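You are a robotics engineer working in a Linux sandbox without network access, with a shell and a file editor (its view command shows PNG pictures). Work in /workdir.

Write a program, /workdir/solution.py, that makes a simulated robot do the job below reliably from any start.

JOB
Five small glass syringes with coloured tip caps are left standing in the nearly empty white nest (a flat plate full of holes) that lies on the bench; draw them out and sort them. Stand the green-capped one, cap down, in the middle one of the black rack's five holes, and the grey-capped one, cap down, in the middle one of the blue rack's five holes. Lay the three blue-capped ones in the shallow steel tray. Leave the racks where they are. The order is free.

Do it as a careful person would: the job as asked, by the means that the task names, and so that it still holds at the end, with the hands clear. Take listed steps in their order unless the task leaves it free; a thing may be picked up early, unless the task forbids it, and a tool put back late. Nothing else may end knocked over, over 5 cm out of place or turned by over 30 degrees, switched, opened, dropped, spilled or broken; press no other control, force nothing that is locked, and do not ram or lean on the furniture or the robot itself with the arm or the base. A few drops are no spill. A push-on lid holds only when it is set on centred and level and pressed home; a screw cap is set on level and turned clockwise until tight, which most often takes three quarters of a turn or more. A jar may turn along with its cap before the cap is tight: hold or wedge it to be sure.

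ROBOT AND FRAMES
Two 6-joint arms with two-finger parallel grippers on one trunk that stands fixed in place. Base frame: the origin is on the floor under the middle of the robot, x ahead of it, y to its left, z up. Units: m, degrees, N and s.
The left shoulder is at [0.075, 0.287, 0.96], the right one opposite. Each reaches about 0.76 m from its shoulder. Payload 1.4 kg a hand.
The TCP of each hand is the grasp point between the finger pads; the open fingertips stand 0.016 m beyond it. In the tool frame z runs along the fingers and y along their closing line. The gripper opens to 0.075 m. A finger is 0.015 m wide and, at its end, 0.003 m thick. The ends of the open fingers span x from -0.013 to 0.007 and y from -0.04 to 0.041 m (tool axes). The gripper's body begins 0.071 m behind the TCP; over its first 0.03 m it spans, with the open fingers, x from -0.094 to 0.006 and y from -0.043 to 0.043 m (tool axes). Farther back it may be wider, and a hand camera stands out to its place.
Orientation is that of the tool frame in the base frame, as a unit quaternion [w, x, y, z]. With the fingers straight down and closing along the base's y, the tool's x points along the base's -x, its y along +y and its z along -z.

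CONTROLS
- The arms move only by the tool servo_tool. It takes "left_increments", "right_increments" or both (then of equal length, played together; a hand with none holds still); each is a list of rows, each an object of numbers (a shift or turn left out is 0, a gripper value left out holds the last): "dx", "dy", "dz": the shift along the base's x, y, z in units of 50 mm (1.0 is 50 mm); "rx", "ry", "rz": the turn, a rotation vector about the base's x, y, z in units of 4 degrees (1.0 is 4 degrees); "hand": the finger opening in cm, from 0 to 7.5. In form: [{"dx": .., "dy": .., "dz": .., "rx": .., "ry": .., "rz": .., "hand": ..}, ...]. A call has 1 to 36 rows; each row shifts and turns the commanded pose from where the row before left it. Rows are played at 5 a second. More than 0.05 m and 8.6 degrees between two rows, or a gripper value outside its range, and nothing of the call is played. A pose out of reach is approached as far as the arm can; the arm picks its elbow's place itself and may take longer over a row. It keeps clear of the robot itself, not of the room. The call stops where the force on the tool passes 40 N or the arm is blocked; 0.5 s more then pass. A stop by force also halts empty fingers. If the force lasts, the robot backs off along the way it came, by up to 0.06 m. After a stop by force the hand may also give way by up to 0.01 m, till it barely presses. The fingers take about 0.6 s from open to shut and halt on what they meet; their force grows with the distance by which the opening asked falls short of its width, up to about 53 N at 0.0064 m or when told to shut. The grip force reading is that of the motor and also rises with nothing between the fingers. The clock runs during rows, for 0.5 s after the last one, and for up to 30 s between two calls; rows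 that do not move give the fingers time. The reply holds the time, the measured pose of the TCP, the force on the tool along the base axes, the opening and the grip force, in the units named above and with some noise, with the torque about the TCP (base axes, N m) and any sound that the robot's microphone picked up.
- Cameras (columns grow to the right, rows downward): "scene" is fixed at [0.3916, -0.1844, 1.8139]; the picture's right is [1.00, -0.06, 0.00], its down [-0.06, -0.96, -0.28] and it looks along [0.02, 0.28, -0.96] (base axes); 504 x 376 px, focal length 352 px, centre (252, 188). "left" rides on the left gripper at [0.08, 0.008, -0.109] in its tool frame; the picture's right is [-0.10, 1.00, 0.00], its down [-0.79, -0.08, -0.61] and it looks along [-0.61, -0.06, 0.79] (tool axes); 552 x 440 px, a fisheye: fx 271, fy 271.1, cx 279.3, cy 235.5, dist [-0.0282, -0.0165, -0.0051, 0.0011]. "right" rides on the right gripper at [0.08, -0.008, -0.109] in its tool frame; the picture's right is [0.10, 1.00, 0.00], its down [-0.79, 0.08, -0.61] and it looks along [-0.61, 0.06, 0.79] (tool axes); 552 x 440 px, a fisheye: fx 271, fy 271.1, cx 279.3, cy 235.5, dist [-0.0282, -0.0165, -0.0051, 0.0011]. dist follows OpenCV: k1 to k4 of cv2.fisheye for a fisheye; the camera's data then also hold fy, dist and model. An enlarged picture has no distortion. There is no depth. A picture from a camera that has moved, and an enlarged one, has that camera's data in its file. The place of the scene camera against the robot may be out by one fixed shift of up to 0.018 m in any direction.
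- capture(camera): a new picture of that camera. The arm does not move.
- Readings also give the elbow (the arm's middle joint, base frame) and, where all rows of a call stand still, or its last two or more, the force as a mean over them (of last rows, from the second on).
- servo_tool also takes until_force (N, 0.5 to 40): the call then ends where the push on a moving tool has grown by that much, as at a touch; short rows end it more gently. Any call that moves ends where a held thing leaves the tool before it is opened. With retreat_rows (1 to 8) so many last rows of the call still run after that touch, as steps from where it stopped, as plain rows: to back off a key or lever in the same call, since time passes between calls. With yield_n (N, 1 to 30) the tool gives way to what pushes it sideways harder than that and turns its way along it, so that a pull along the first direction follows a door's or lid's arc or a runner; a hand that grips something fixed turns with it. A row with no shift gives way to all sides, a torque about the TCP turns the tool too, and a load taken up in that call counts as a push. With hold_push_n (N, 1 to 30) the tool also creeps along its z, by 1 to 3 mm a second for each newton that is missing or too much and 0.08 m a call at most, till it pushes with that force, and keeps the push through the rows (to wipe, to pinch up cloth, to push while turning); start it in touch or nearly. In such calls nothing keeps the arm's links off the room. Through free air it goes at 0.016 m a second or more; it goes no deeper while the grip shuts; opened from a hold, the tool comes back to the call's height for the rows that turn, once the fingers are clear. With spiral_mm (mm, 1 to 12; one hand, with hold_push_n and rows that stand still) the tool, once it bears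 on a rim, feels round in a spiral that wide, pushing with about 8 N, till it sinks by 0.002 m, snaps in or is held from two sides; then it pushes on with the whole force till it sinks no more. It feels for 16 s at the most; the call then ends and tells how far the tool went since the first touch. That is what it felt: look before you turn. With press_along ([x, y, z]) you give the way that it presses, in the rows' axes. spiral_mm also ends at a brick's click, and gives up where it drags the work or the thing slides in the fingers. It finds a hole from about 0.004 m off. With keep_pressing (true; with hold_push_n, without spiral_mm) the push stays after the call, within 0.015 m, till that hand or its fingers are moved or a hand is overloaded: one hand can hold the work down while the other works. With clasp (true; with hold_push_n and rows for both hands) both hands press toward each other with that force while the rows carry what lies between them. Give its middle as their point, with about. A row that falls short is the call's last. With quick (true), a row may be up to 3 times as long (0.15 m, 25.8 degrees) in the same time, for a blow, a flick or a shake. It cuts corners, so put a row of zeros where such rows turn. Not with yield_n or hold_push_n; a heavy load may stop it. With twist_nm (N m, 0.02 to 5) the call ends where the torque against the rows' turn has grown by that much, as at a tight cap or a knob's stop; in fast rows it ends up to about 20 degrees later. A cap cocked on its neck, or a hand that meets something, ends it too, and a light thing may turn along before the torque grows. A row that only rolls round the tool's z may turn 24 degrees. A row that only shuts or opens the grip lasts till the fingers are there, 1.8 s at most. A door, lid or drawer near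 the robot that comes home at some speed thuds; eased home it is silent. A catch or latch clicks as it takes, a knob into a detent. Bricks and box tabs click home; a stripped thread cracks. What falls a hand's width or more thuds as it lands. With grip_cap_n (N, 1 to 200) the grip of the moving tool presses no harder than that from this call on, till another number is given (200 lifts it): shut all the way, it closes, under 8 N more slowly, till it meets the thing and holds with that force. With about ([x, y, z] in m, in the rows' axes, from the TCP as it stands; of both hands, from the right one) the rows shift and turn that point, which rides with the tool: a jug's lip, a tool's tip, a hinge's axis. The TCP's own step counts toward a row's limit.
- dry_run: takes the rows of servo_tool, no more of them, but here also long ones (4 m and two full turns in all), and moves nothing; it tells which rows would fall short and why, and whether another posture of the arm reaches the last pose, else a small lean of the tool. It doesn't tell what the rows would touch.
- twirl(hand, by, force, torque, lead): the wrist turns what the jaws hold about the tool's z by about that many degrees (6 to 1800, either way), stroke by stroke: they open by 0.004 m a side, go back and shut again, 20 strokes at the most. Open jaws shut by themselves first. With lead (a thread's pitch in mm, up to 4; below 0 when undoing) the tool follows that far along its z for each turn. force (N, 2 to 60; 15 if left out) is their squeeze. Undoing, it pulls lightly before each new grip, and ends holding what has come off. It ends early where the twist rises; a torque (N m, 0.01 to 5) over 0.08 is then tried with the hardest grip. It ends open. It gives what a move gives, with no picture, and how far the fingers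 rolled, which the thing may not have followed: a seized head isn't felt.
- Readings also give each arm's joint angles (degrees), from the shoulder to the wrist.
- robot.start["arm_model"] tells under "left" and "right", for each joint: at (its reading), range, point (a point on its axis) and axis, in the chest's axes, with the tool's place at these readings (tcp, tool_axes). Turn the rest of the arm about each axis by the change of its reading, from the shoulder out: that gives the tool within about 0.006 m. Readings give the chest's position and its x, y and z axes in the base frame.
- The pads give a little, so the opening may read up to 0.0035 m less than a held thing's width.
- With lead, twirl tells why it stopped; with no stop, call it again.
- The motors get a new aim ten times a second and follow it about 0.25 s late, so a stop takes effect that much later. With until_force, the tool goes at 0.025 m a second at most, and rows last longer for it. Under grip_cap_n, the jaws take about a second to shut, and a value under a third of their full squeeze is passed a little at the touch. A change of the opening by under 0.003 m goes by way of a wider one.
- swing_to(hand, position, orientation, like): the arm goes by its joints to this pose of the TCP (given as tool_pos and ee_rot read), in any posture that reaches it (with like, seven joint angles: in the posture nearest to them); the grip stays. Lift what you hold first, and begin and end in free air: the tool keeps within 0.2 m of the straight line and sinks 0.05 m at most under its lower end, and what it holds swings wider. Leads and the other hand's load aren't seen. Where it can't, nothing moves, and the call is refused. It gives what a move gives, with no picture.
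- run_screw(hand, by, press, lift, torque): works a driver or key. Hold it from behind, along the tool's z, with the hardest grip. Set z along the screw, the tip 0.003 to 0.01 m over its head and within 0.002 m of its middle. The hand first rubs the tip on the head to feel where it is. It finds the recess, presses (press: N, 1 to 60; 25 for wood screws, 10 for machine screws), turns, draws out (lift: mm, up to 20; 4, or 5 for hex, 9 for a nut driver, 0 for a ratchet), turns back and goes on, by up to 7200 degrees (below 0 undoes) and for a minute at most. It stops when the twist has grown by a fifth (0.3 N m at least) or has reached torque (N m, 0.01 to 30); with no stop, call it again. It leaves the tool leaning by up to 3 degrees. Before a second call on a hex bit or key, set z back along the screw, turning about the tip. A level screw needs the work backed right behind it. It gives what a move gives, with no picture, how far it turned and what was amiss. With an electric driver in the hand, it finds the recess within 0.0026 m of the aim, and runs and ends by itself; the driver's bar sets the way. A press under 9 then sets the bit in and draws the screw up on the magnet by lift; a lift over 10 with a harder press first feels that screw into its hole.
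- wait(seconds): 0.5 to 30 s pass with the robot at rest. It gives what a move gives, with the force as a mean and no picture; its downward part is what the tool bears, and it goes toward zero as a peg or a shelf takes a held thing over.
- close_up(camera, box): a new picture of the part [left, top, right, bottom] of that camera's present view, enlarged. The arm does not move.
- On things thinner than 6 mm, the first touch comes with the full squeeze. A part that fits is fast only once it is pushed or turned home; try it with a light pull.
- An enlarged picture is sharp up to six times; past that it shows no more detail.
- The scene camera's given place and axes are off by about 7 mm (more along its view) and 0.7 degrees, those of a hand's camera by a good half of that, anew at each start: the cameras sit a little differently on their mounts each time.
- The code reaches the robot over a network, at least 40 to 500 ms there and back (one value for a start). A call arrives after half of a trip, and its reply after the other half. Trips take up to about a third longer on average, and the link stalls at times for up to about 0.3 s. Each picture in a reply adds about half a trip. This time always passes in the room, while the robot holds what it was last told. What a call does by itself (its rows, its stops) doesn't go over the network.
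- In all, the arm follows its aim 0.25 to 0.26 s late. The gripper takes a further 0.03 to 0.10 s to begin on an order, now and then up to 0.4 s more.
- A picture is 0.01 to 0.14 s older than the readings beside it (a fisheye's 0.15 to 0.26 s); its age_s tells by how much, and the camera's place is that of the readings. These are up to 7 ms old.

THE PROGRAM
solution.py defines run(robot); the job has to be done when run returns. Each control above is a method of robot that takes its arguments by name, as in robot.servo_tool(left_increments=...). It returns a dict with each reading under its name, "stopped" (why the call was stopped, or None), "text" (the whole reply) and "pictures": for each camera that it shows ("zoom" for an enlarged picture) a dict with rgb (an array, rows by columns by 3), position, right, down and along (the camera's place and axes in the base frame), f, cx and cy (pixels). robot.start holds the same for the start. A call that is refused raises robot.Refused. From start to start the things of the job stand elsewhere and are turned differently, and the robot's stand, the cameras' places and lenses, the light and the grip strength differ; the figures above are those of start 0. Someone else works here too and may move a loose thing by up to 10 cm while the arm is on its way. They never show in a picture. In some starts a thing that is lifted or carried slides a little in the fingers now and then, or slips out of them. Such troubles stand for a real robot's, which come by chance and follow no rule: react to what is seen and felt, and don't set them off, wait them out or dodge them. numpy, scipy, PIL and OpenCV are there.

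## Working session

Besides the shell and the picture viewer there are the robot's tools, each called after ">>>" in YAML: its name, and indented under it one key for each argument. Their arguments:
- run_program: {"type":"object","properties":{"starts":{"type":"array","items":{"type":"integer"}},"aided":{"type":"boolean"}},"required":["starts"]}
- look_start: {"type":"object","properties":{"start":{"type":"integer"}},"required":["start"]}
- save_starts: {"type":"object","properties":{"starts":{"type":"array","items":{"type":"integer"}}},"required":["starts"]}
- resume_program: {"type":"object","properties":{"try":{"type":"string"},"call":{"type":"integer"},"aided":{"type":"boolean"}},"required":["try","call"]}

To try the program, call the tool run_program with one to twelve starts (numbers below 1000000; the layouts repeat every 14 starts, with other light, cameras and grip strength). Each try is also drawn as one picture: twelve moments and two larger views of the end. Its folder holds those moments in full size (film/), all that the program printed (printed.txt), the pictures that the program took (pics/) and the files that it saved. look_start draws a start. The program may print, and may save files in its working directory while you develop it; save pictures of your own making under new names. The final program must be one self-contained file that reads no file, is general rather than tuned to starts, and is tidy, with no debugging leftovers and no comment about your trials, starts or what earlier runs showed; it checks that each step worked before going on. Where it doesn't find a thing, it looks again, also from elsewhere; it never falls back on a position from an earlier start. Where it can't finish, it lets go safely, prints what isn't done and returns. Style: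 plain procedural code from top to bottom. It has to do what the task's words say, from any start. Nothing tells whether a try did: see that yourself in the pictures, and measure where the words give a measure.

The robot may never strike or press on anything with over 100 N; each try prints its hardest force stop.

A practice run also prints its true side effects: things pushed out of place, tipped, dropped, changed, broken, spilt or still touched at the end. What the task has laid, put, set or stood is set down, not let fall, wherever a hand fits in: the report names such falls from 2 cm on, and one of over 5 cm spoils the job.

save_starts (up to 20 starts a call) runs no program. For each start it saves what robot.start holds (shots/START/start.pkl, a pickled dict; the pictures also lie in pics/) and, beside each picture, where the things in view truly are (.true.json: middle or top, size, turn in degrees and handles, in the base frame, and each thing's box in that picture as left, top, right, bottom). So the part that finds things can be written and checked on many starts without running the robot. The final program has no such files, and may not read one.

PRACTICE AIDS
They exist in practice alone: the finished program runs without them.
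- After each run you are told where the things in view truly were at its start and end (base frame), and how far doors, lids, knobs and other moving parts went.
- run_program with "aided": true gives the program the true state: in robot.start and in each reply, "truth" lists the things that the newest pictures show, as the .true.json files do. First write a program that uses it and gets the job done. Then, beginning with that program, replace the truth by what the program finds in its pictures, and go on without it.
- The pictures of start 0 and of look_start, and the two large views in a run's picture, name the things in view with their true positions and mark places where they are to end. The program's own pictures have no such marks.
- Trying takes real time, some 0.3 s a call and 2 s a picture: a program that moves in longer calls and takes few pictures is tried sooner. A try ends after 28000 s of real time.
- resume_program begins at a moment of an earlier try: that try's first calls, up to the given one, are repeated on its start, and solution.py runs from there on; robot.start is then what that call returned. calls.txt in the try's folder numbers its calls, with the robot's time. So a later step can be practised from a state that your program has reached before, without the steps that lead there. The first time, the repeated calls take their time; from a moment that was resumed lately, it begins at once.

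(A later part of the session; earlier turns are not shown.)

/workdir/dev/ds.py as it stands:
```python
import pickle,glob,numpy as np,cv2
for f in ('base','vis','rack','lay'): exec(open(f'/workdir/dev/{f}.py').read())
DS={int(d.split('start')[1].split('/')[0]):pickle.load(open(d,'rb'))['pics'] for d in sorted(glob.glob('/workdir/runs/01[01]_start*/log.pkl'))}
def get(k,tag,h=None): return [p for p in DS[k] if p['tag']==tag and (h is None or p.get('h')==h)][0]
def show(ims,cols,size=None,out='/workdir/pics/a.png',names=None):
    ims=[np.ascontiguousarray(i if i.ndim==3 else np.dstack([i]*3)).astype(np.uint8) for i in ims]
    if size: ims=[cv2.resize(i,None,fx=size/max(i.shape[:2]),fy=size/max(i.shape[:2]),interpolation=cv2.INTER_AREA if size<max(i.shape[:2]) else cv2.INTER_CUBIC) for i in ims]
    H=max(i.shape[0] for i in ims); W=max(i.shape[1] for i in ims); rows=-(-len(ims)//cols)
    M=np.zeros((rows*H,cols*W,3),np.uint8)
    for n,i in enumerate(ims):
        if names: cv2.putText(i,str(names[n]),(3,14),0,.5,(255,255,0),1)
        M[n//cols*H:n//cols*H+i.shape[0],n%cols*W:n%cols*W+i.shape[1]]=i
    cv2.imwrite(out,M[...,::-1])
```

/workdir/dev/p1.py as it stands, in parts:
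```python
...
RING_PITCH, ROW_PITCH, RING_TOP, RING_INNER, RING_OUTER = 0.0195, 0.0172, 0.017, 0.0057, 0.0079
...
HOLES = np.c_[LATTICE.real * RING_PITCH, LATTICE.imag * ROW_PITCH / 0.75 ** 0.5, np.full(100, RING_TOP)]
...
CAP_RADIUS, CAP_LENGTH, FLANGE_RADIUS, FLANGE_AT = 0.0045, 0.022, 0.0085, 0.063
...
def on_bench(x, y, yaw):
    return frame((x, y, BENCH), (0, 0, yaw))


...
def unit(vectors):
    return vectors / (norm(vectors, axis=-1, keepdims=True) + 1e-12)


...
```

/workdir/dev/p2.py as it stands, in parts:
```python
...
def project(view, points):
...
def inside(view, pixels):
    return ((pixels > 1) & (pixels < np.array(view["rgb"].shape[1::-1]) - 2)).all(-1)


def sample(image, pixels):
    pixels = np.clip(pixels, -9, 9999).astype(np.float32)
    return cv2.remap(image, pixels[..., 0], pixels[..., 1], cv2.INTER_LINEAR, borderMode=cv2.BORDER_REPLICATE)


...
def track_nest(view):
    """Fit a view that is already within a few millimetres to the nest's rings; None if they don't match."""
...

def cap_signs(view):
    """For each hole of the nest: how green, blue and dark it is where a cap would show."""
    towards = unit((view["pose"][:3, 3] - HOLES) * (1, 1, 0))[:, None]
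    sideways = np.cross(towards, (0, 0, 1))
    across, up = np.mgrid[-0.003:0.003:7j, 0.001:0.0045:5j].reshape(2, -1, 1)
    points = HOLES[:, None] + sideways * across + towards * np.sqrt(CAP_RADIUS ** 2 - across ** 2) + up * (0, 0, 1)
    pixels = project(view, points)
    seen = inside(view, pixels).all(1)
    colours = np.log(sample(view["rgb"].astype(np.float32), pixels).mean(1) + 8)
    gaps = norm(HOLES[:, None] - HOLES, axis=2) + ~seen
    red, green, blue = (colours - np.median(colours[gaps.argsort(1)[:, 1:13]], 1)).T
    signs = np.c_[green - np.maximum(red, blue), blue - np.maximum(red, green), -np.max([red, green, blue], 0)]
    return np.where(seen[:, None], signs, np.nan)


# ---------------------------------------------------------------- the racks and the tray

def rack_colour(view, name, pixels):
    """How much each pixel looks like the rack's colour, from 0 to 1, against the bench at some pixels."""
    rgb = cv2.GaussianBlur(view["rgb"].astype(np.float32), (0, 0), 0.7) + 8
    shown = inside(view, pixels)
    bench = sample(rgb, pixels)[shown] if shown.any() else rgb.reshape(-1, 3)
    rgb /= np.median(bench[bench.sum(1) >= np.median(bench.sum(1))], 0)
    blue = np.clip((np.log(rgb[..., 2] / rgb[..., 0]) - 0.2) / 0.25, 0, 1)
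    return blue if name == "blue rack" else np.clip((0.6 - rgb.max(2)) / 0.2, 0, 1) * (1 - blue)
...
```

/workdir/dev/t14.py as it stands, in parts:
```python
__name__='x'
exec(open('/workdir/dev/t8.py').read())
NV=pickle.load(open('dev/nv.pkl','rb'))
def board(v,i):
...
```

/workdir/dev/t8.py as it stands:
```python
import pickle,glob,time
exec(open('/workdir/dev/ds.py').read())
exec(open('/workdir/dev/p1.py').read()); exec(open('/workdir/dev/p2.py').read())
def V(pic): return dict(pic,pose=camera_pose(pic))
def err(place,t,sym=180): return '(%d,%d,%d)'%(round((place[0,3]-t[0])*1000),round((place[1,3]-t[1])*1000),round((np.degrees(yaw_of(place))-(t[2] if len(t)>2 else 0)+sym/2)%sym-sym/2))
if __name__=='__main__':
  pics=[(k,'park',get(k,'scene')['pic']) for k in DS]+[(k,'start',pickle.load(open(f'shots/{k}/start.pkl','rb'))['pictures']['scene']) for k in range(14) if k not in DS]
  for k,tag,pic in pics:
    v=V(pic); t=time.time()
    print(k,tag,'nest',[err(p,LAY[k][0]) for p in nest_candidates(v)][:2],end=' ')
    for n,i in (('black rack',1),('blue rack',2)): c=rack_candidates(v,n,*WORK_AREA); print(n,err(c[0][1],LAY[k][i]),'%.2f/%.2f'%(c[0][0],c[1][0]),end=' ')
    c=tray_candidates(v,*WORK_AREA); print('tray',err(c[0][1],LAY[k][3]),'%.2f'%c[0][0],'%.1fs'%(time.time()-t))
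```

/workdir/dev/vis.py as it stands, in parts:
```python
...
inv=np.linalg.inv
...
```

View /workdir/pics/a.png

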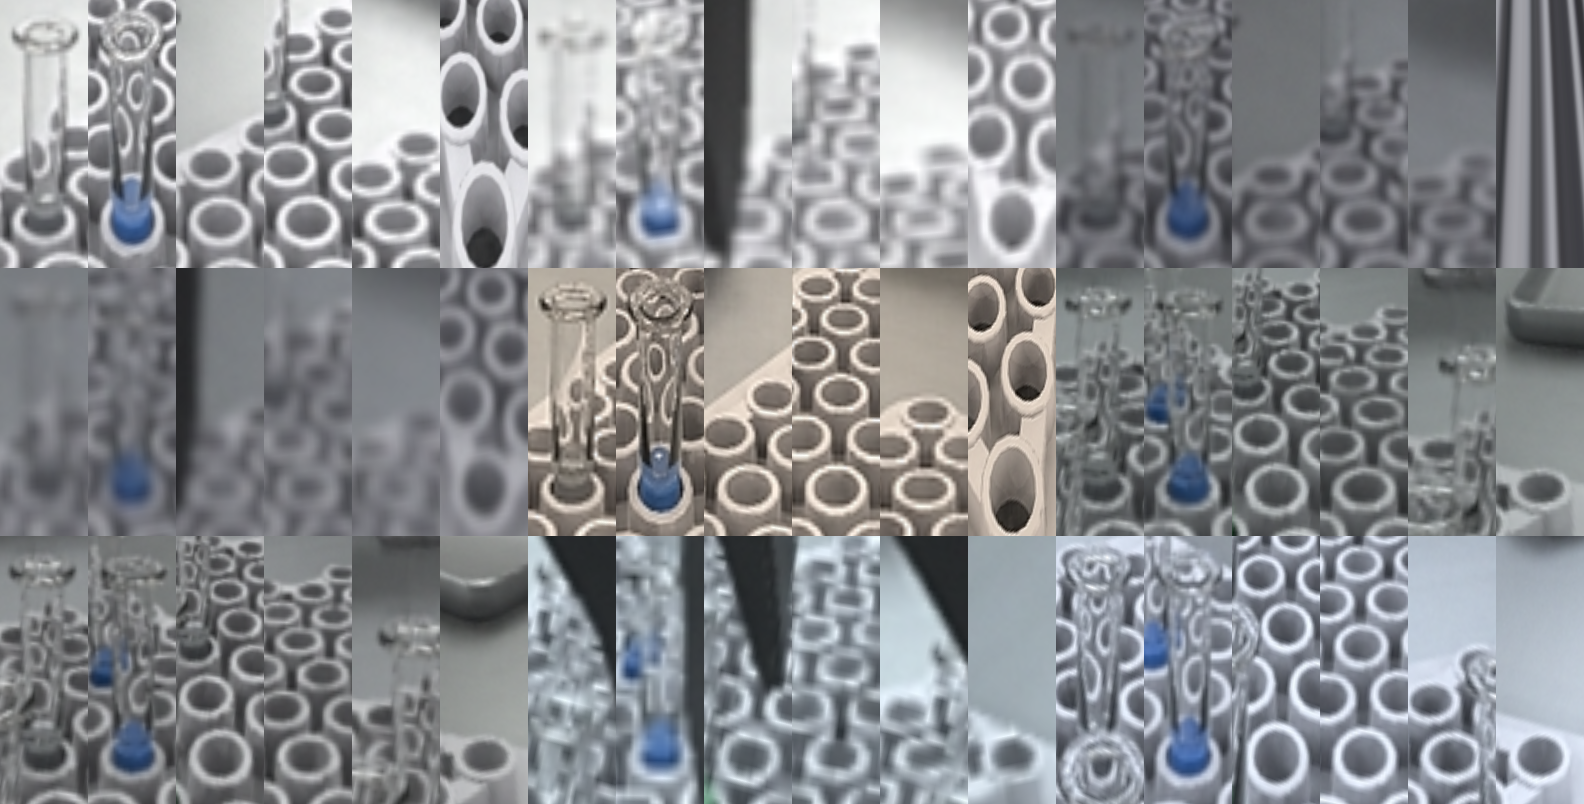

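```bash
cd /workdir; python - <<'E'
s=open('dev/p2.py').read()
a=s.index("def cap_signs"); b=s.index("# ---------------------------------------------------------------- the racks")
s=s[:a]+'''def cap_signs(view):
    """For each cap colour, how clearly each hole shows it: over 1 means yes, NaN out of sight.

    A grey cap is as grey as an empty hole, but it hides the far side of its bright ring.
    """
    towards = unit((view["pose"][:3, 3] - HOLES) * (1, 1, 0))[:, None]
    across = np.linspace(-0.003, 0.003, 9)[:, None]
    ring = (RING_INNER + RING_OUTER) / 2

    def colour(radius, height):
        points = (HOLES[:, None] + np.cross(towards, (0, 0, 1)) * across + (0, 0, height)
                  + towards * radius * np.sqrt(1 - (across / radius) ** 2))
        pixels = project(view, points)
        logs = np.log(sample(view["rgb"].astype(np.float32), pixels) + 8).mean(1)
        return np.where(inside(view, pixels).all(1)[:, None], logs, np.nan)

    near = colour(ring, 0)
    red, green, blue = (colour(CAP_RADIUS, 0.002) - np.nanmedian(near, 0)).T
    signs = {"green": (green - np.maximum(red, blue)) / 0.12, "blue": (blue - np.maximum(red, green)) / 0.12}
    broken = (near - colour(-ring, 0)).min(1) / 0.25
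    return dict(signs, grey=broken - np.maximum(0, 2 * np.maximum(signs["green"], signs["blue"])))


'''+s[b:]
open('dev/p2.py','w').write(s)
E
cat > dev/t13.py <<'E'
__name__='x'
exec(open('/workdir/dev/t8.py').read())
TR=[3,16,63,75,66]; NV=pickle.load(open('dev/nv.pkl','rb'))
def rep(s):
    s={k:np.nan_to_num(v) for k,v in s.items()}; o=np.setdiff1d(range(100),TR); o2=np.setdiff1d(range(100),16)
    return 'g %.1f/%.1f b %.1f %.1f %.1f/%.1f y %.1f/%.1f(%d)'%(s['green'][3],s['green'][o].max(),*s['blue'][TR[2:]],s['blue'][o].max(),s['grey'][16],s['grey'][o2].max(),o2[s['grey'][o2].argmax()])
for h in ('right','left'):
  for k in DS:
    vs=[NV[h,k,'Az'],NV[h,k,'C']]
    if NV[h,k,'B'] is not None: vs.append(track_nest(dict(V(get(k,'tips',h)['pic']),pose=NV[h,k,'B']['pose'])))
    print(h,k,' | '.join(rep(cap_signs(v)) for v in vs if v is not None))
E
python dev/t13.py
```

```text
right 1 g 3.2/0.0 b 3.8 2.7 3.7/0.3 y -0.2/1.2(85) | g 3.2/0.1 b 3.7 3.2 3.7/0.4 y 0.8/1.1(38) | g 3.1/0.1 b 3.6 1.8 3.7/0.2 y -1.1/5.0(62)
right 10 g 3.2/0.0 b 3.8 1.8 3.7/0.2 y 0.2/0.4(17) | g 3.2/0.0 b 3.5 2.6 3.7/0.5 y 1.6/1.2(17) | g 0.0/0.1 b 3.6 1.1 3.7/0.1 y 0.0/2.8(38)
right 11 g 3.2/0.0 b 3.6 3.7 3.6/0.1 y -0.1/0.8(95) | g 3.2/0.0 b 3.5 3.6 3.5/0.1 y -0.2/1.0(27) | g 3.2/0.1 b 3.6 3.7 3.6/0.3 y 0.6/3.4(36)
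right 13 g 2.9/-0.0 b 3.7 3.7 3.6/0.3 y 0.0/0.5(99) | g 2.7/0.0 b 4.0 3.9 3.9/0.6 y -0.1/0.0(28) | g 2.7/0.0 b 3.9 3.7 3.9/0.6 y 0.0/0.0(0)
right 4 g 3.1/-0.0 b 3.7 3.4 3.6/0.1 y 0.1/1.1(5) | g 3.0/0.0 b 3.5 3.5 3.6/0.1 y 0.8/0.9(6) | g 3.0/0.0 b 3.7 3.0 3.8/0.4 y 0.0/5.7(36)
right 7 g 3.2/0.0 b 3.7 1.7 3.6/0.2 y 0.4/0.8(5) | g 3.2/0.1 b 3.5 2.8 3.6/0.3 y 1.2/0.8(5)
right 8 g 3.1/-0.1 b 4.0 3.8 3.7/0.3 y 0.2/0.2(98) | g 3.1/0.0 b 3.7 3.8 3.7/0.3 y 0.4/1.4(6) | g 3.0/0.0 b 3.7 2.9 3.7/0.4 y -0.5/3.7(62)
left 1 g 3.2/0.0 b 3.6 3.5 0.1/0.2 y 0.6/0.8(67) | g 3.0/0.0 b 3.5 3.5 0.1/0.2 y 1.4/1.4(46) | g 2.7/0.1 b 3.7 3.7 0.1/0.2 y 2.3/2.0(46)
left 10 g 3.5/0.0 b 3.5 3.5 3.0/-0.1 y 2.6/0.8(68) | g 3.4/0.0 b 3.5 3.4 3.5/0.1 y 2.8/1.2(37) | g 0.0/0.0 b 3.6 3.6 2.5/0.4 y 3.6/3.0(46)
left 11 g 3.1/0.0 b 3.6 3.6 2.4/0.1 y 0.7/0.4(56) | g 3.2/0.0 b 3.5 3.5 2.8/0.3 y 1.6/0.9(38) | g 0.0/0.1 b 3.6 2.6 2.1/0.2 y 3.2/1.0(33)
left 13 g 3.1/0.1 b 3.6 3.6 0.4/0.2 y 1.3/0.8(67) | g 3.0/0.0 b 3.5 3.6 1.0/0.1 y 1.1/0.5(56) | g 3.1/0.1 b 3.6 3.6 -0.1/0.1 y 2.6/2.2(67)
left 4 g 2.8/-0.0 b 3.6 3.6 0.2/0.3 y 1.1/0.7(57) | g 2.7/0.1 b 3.5 3.6 0.2/0.2 y 1.5/0.6(18) | g 2.1/0.0 b 3.7 3.7 0.1/0.2 y 2.7/5.4(76)
left 7 g 3.2/0.1 b 3.6 3.5 0.2/0.1 y 1.1/1.1(57) | g 3.0/0.0 b 3.6 3.6 0.1/0.2 y 1.7/0.8(15) | g -0.0/0.0 b 3.6 3.6 -0.0/0.1 y 2.8/2.2(66)
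left 8 g 2.8/0.0 b 3.5 3.7 0.2/0.2 y 0.8/0.5(57) | g 2.5/0.0 b 3.4 3.5 0.3/0.2 y 0.6/0.7(46) | g 0.7/0.1 b 3.8 3.8 0.0/0.2 y 2.3/4.1(57)
```

```bash
cd /workdir; cat > dev/t15.py <<'E'
__name__='x'
exec(open('/workdir/dev/t8.py').read())
P=pickle.load(open('runs/008_start0/log.pkl','rb'))['pics']; N=on_bench(.55,.05,0)
f7=track_nest(dict(V(P[7]['pic']),pose=inv(N)@P[7]['Ct'])); f9=track_nest(dict(V(P[9]['pic']),pose=inv(N)@P[9]['Ct']))
print(f7['pose'][:3,3],f9['pose'][:3,3])
def board(v,c,z0=-.006,z1=.072,res=.0001):
    t=unit((v['pose'][:3,3]-c)*(1,1,0)); s=np.cross(t,(0,0,1))
    up,ac=np.mgrid[z1:z0:-res,-.012:.012:res]
    im=sample(v['rgb'],project(v,c*(1,1,0)+ac[...,None]*s+up[...,None]*(0,0,1)))
    a=np.linspace(-np.pi/2,np.pi/2,15)[:,None]
    for z,r in ((0,.0045),(.022,.0045),(.063,.0085)):
        for p in c*(1,1,0)+(0,0,z)+r*(np.cos(a)*t+np.sin(a)*s):
            e=v['pose'][:3,3]; q=e+(p-e)*((c-e)@t)/((p-e)@t); cv2.circle(im,(int(((q-c)@s+.012)/res),int((z1-q[2])/res)),1,(255,0,0),-1)
    return im
c=np.array([-.025,-.078,0])
show([board(dict(V(P[i]['pic']),pose=f['pose']),c) for i,f in ((7,f7),(8,f7),(9,f9),(10,f9),(11,f9),(12,f9),(15,f9),(21,f9))],8)
E
python dev/t15.py
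```

```text
[-0.1303 -0.1504  0.0923] [-0.1305 -0.1508  0.0924]
```

View /workdir/pics/a.png

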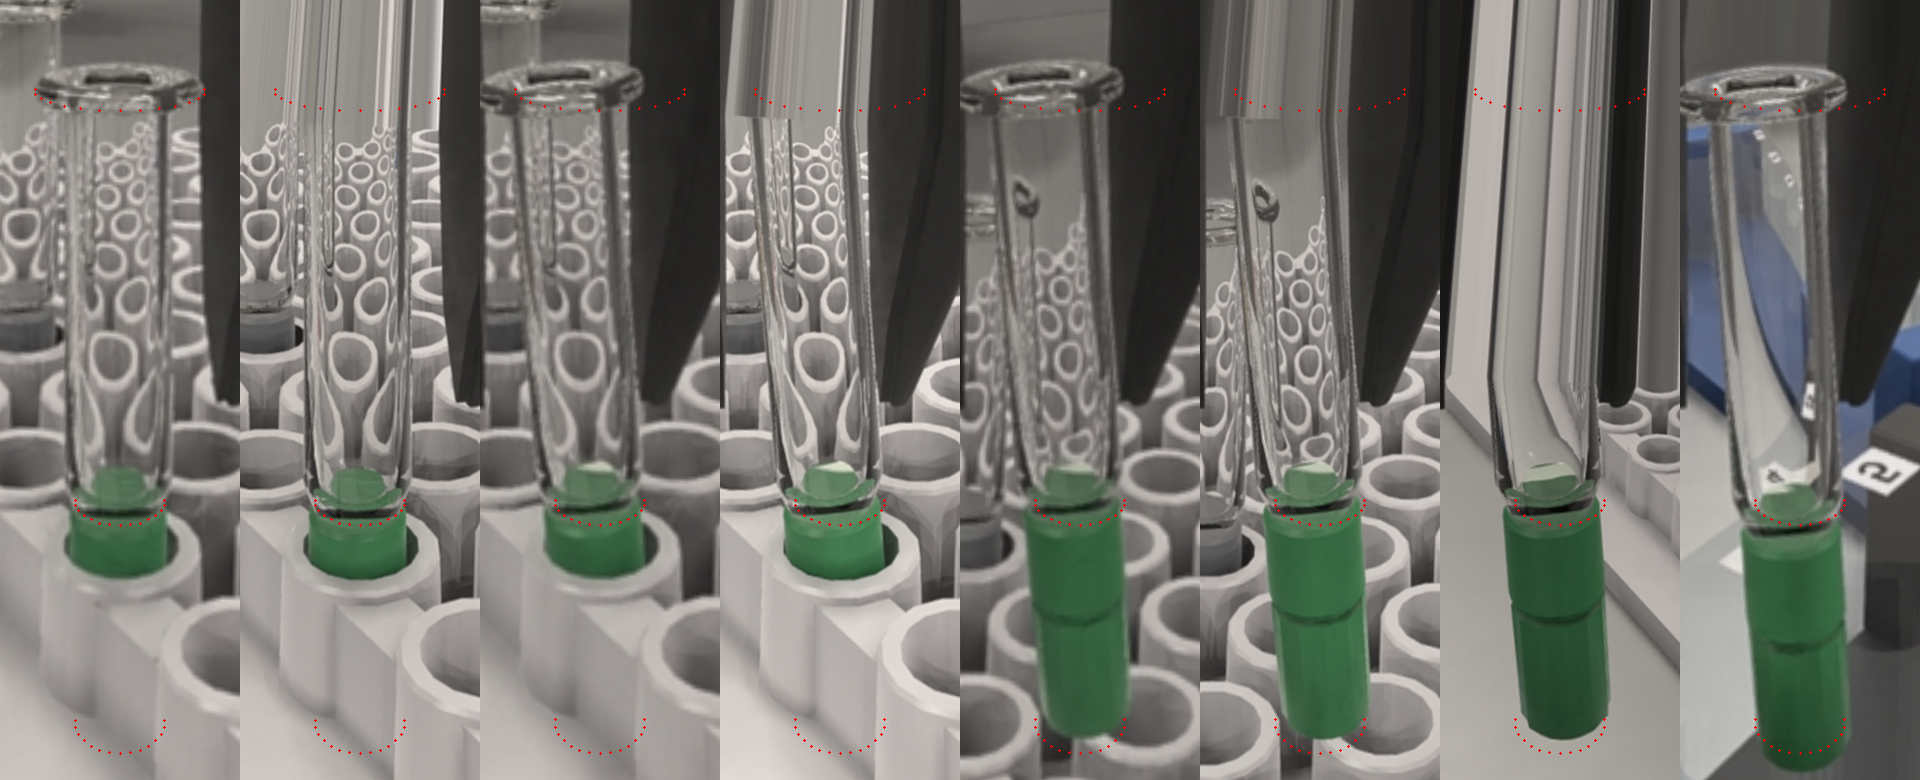

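```bash
cd /workdir; cat >> dev/t15.py <<'E'
ids=(12,14,15,17,19,21,23,25,27)
show([board(dict(V(P[i]['pic']),pose=f9['pose']),c,-.01,.07,.00012) for i in ids],9,names=[(i,P[i]['r']['clock']) for i in ids])
E
python dev/t15.py; grep -n "green capped" runs/008_start0/printed.txt | cut -c1-200
```

```text
[-0.1303 -0.1504  0.0923] [-0.1305 -0.1508  0.0924]
41:[{'name': 'green capped syringe', 'centre': [0.526, -0.029, 0.832], 'size': [0.017, 0.017, 0.064], 'yaw': -92.0, 'tilt': 4, 'foot_top_z': [0.8, 0.865]}]
45:[{'name': 'green capped syringe', 'centre': [0.525, -0.028, 0.863], 'size': [0.017, 0.017, 0.064], 'yaw': -92.0, 'tilt': 5, 'foot_top_z': [0.83, 0.896]}]
48:[{'name': 'green capped syringe', 'centre': [0.502, -0.042, 0.914], 'size': [0.017, 0.017, 0.064], 'yaw': -92.0, 'tilt': 5, 'foot_top_z': [0.882, 0.947]}]
50:[{'name': 'green capped syringe', 'centre': [0.449, -0.128, 0.908], 'size': [0.017, 0.017, 0.064], 'yaw': -99.0, 'tilt': 6, 'foot_top_z': [0.875, 0.941]}]
53:[{'name': 'green capped syringe', 'centre': [0.396, -0.263, 0.894], 'size': [0.017, 0.017, 0.064], 'yaw': -117.0, 'tilt': 6, 'foot_top_z': [0.861, 0.927]}]
55:[{'name': 'green capped syringe', 'centre': [0.424, -0.259, 0.867], 'size': [0.017, 0.017, 0.064], 'yaw': -137.0, 'tilt': 6, 'foot_top_z': [0.834, 0.9]}]
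59:[{'name': 'green capped syringe', 'centre': [0.545, -0.236, 0.896], 'size': [0.017, 0.017, 0.064], 'yaw': -136.0, 'tilt': 6, 'foot_top_z': [0.863, 0.929]}]
61:[{'name': 'green capped syringe', 'centre': [0.576, -0.232, 0.869], 'size': [0.017, 0.017, 0.064], 'yaw': -135.0, 'tilt': 6, 'foot_top_z': [0.836, 0.902]}]
```

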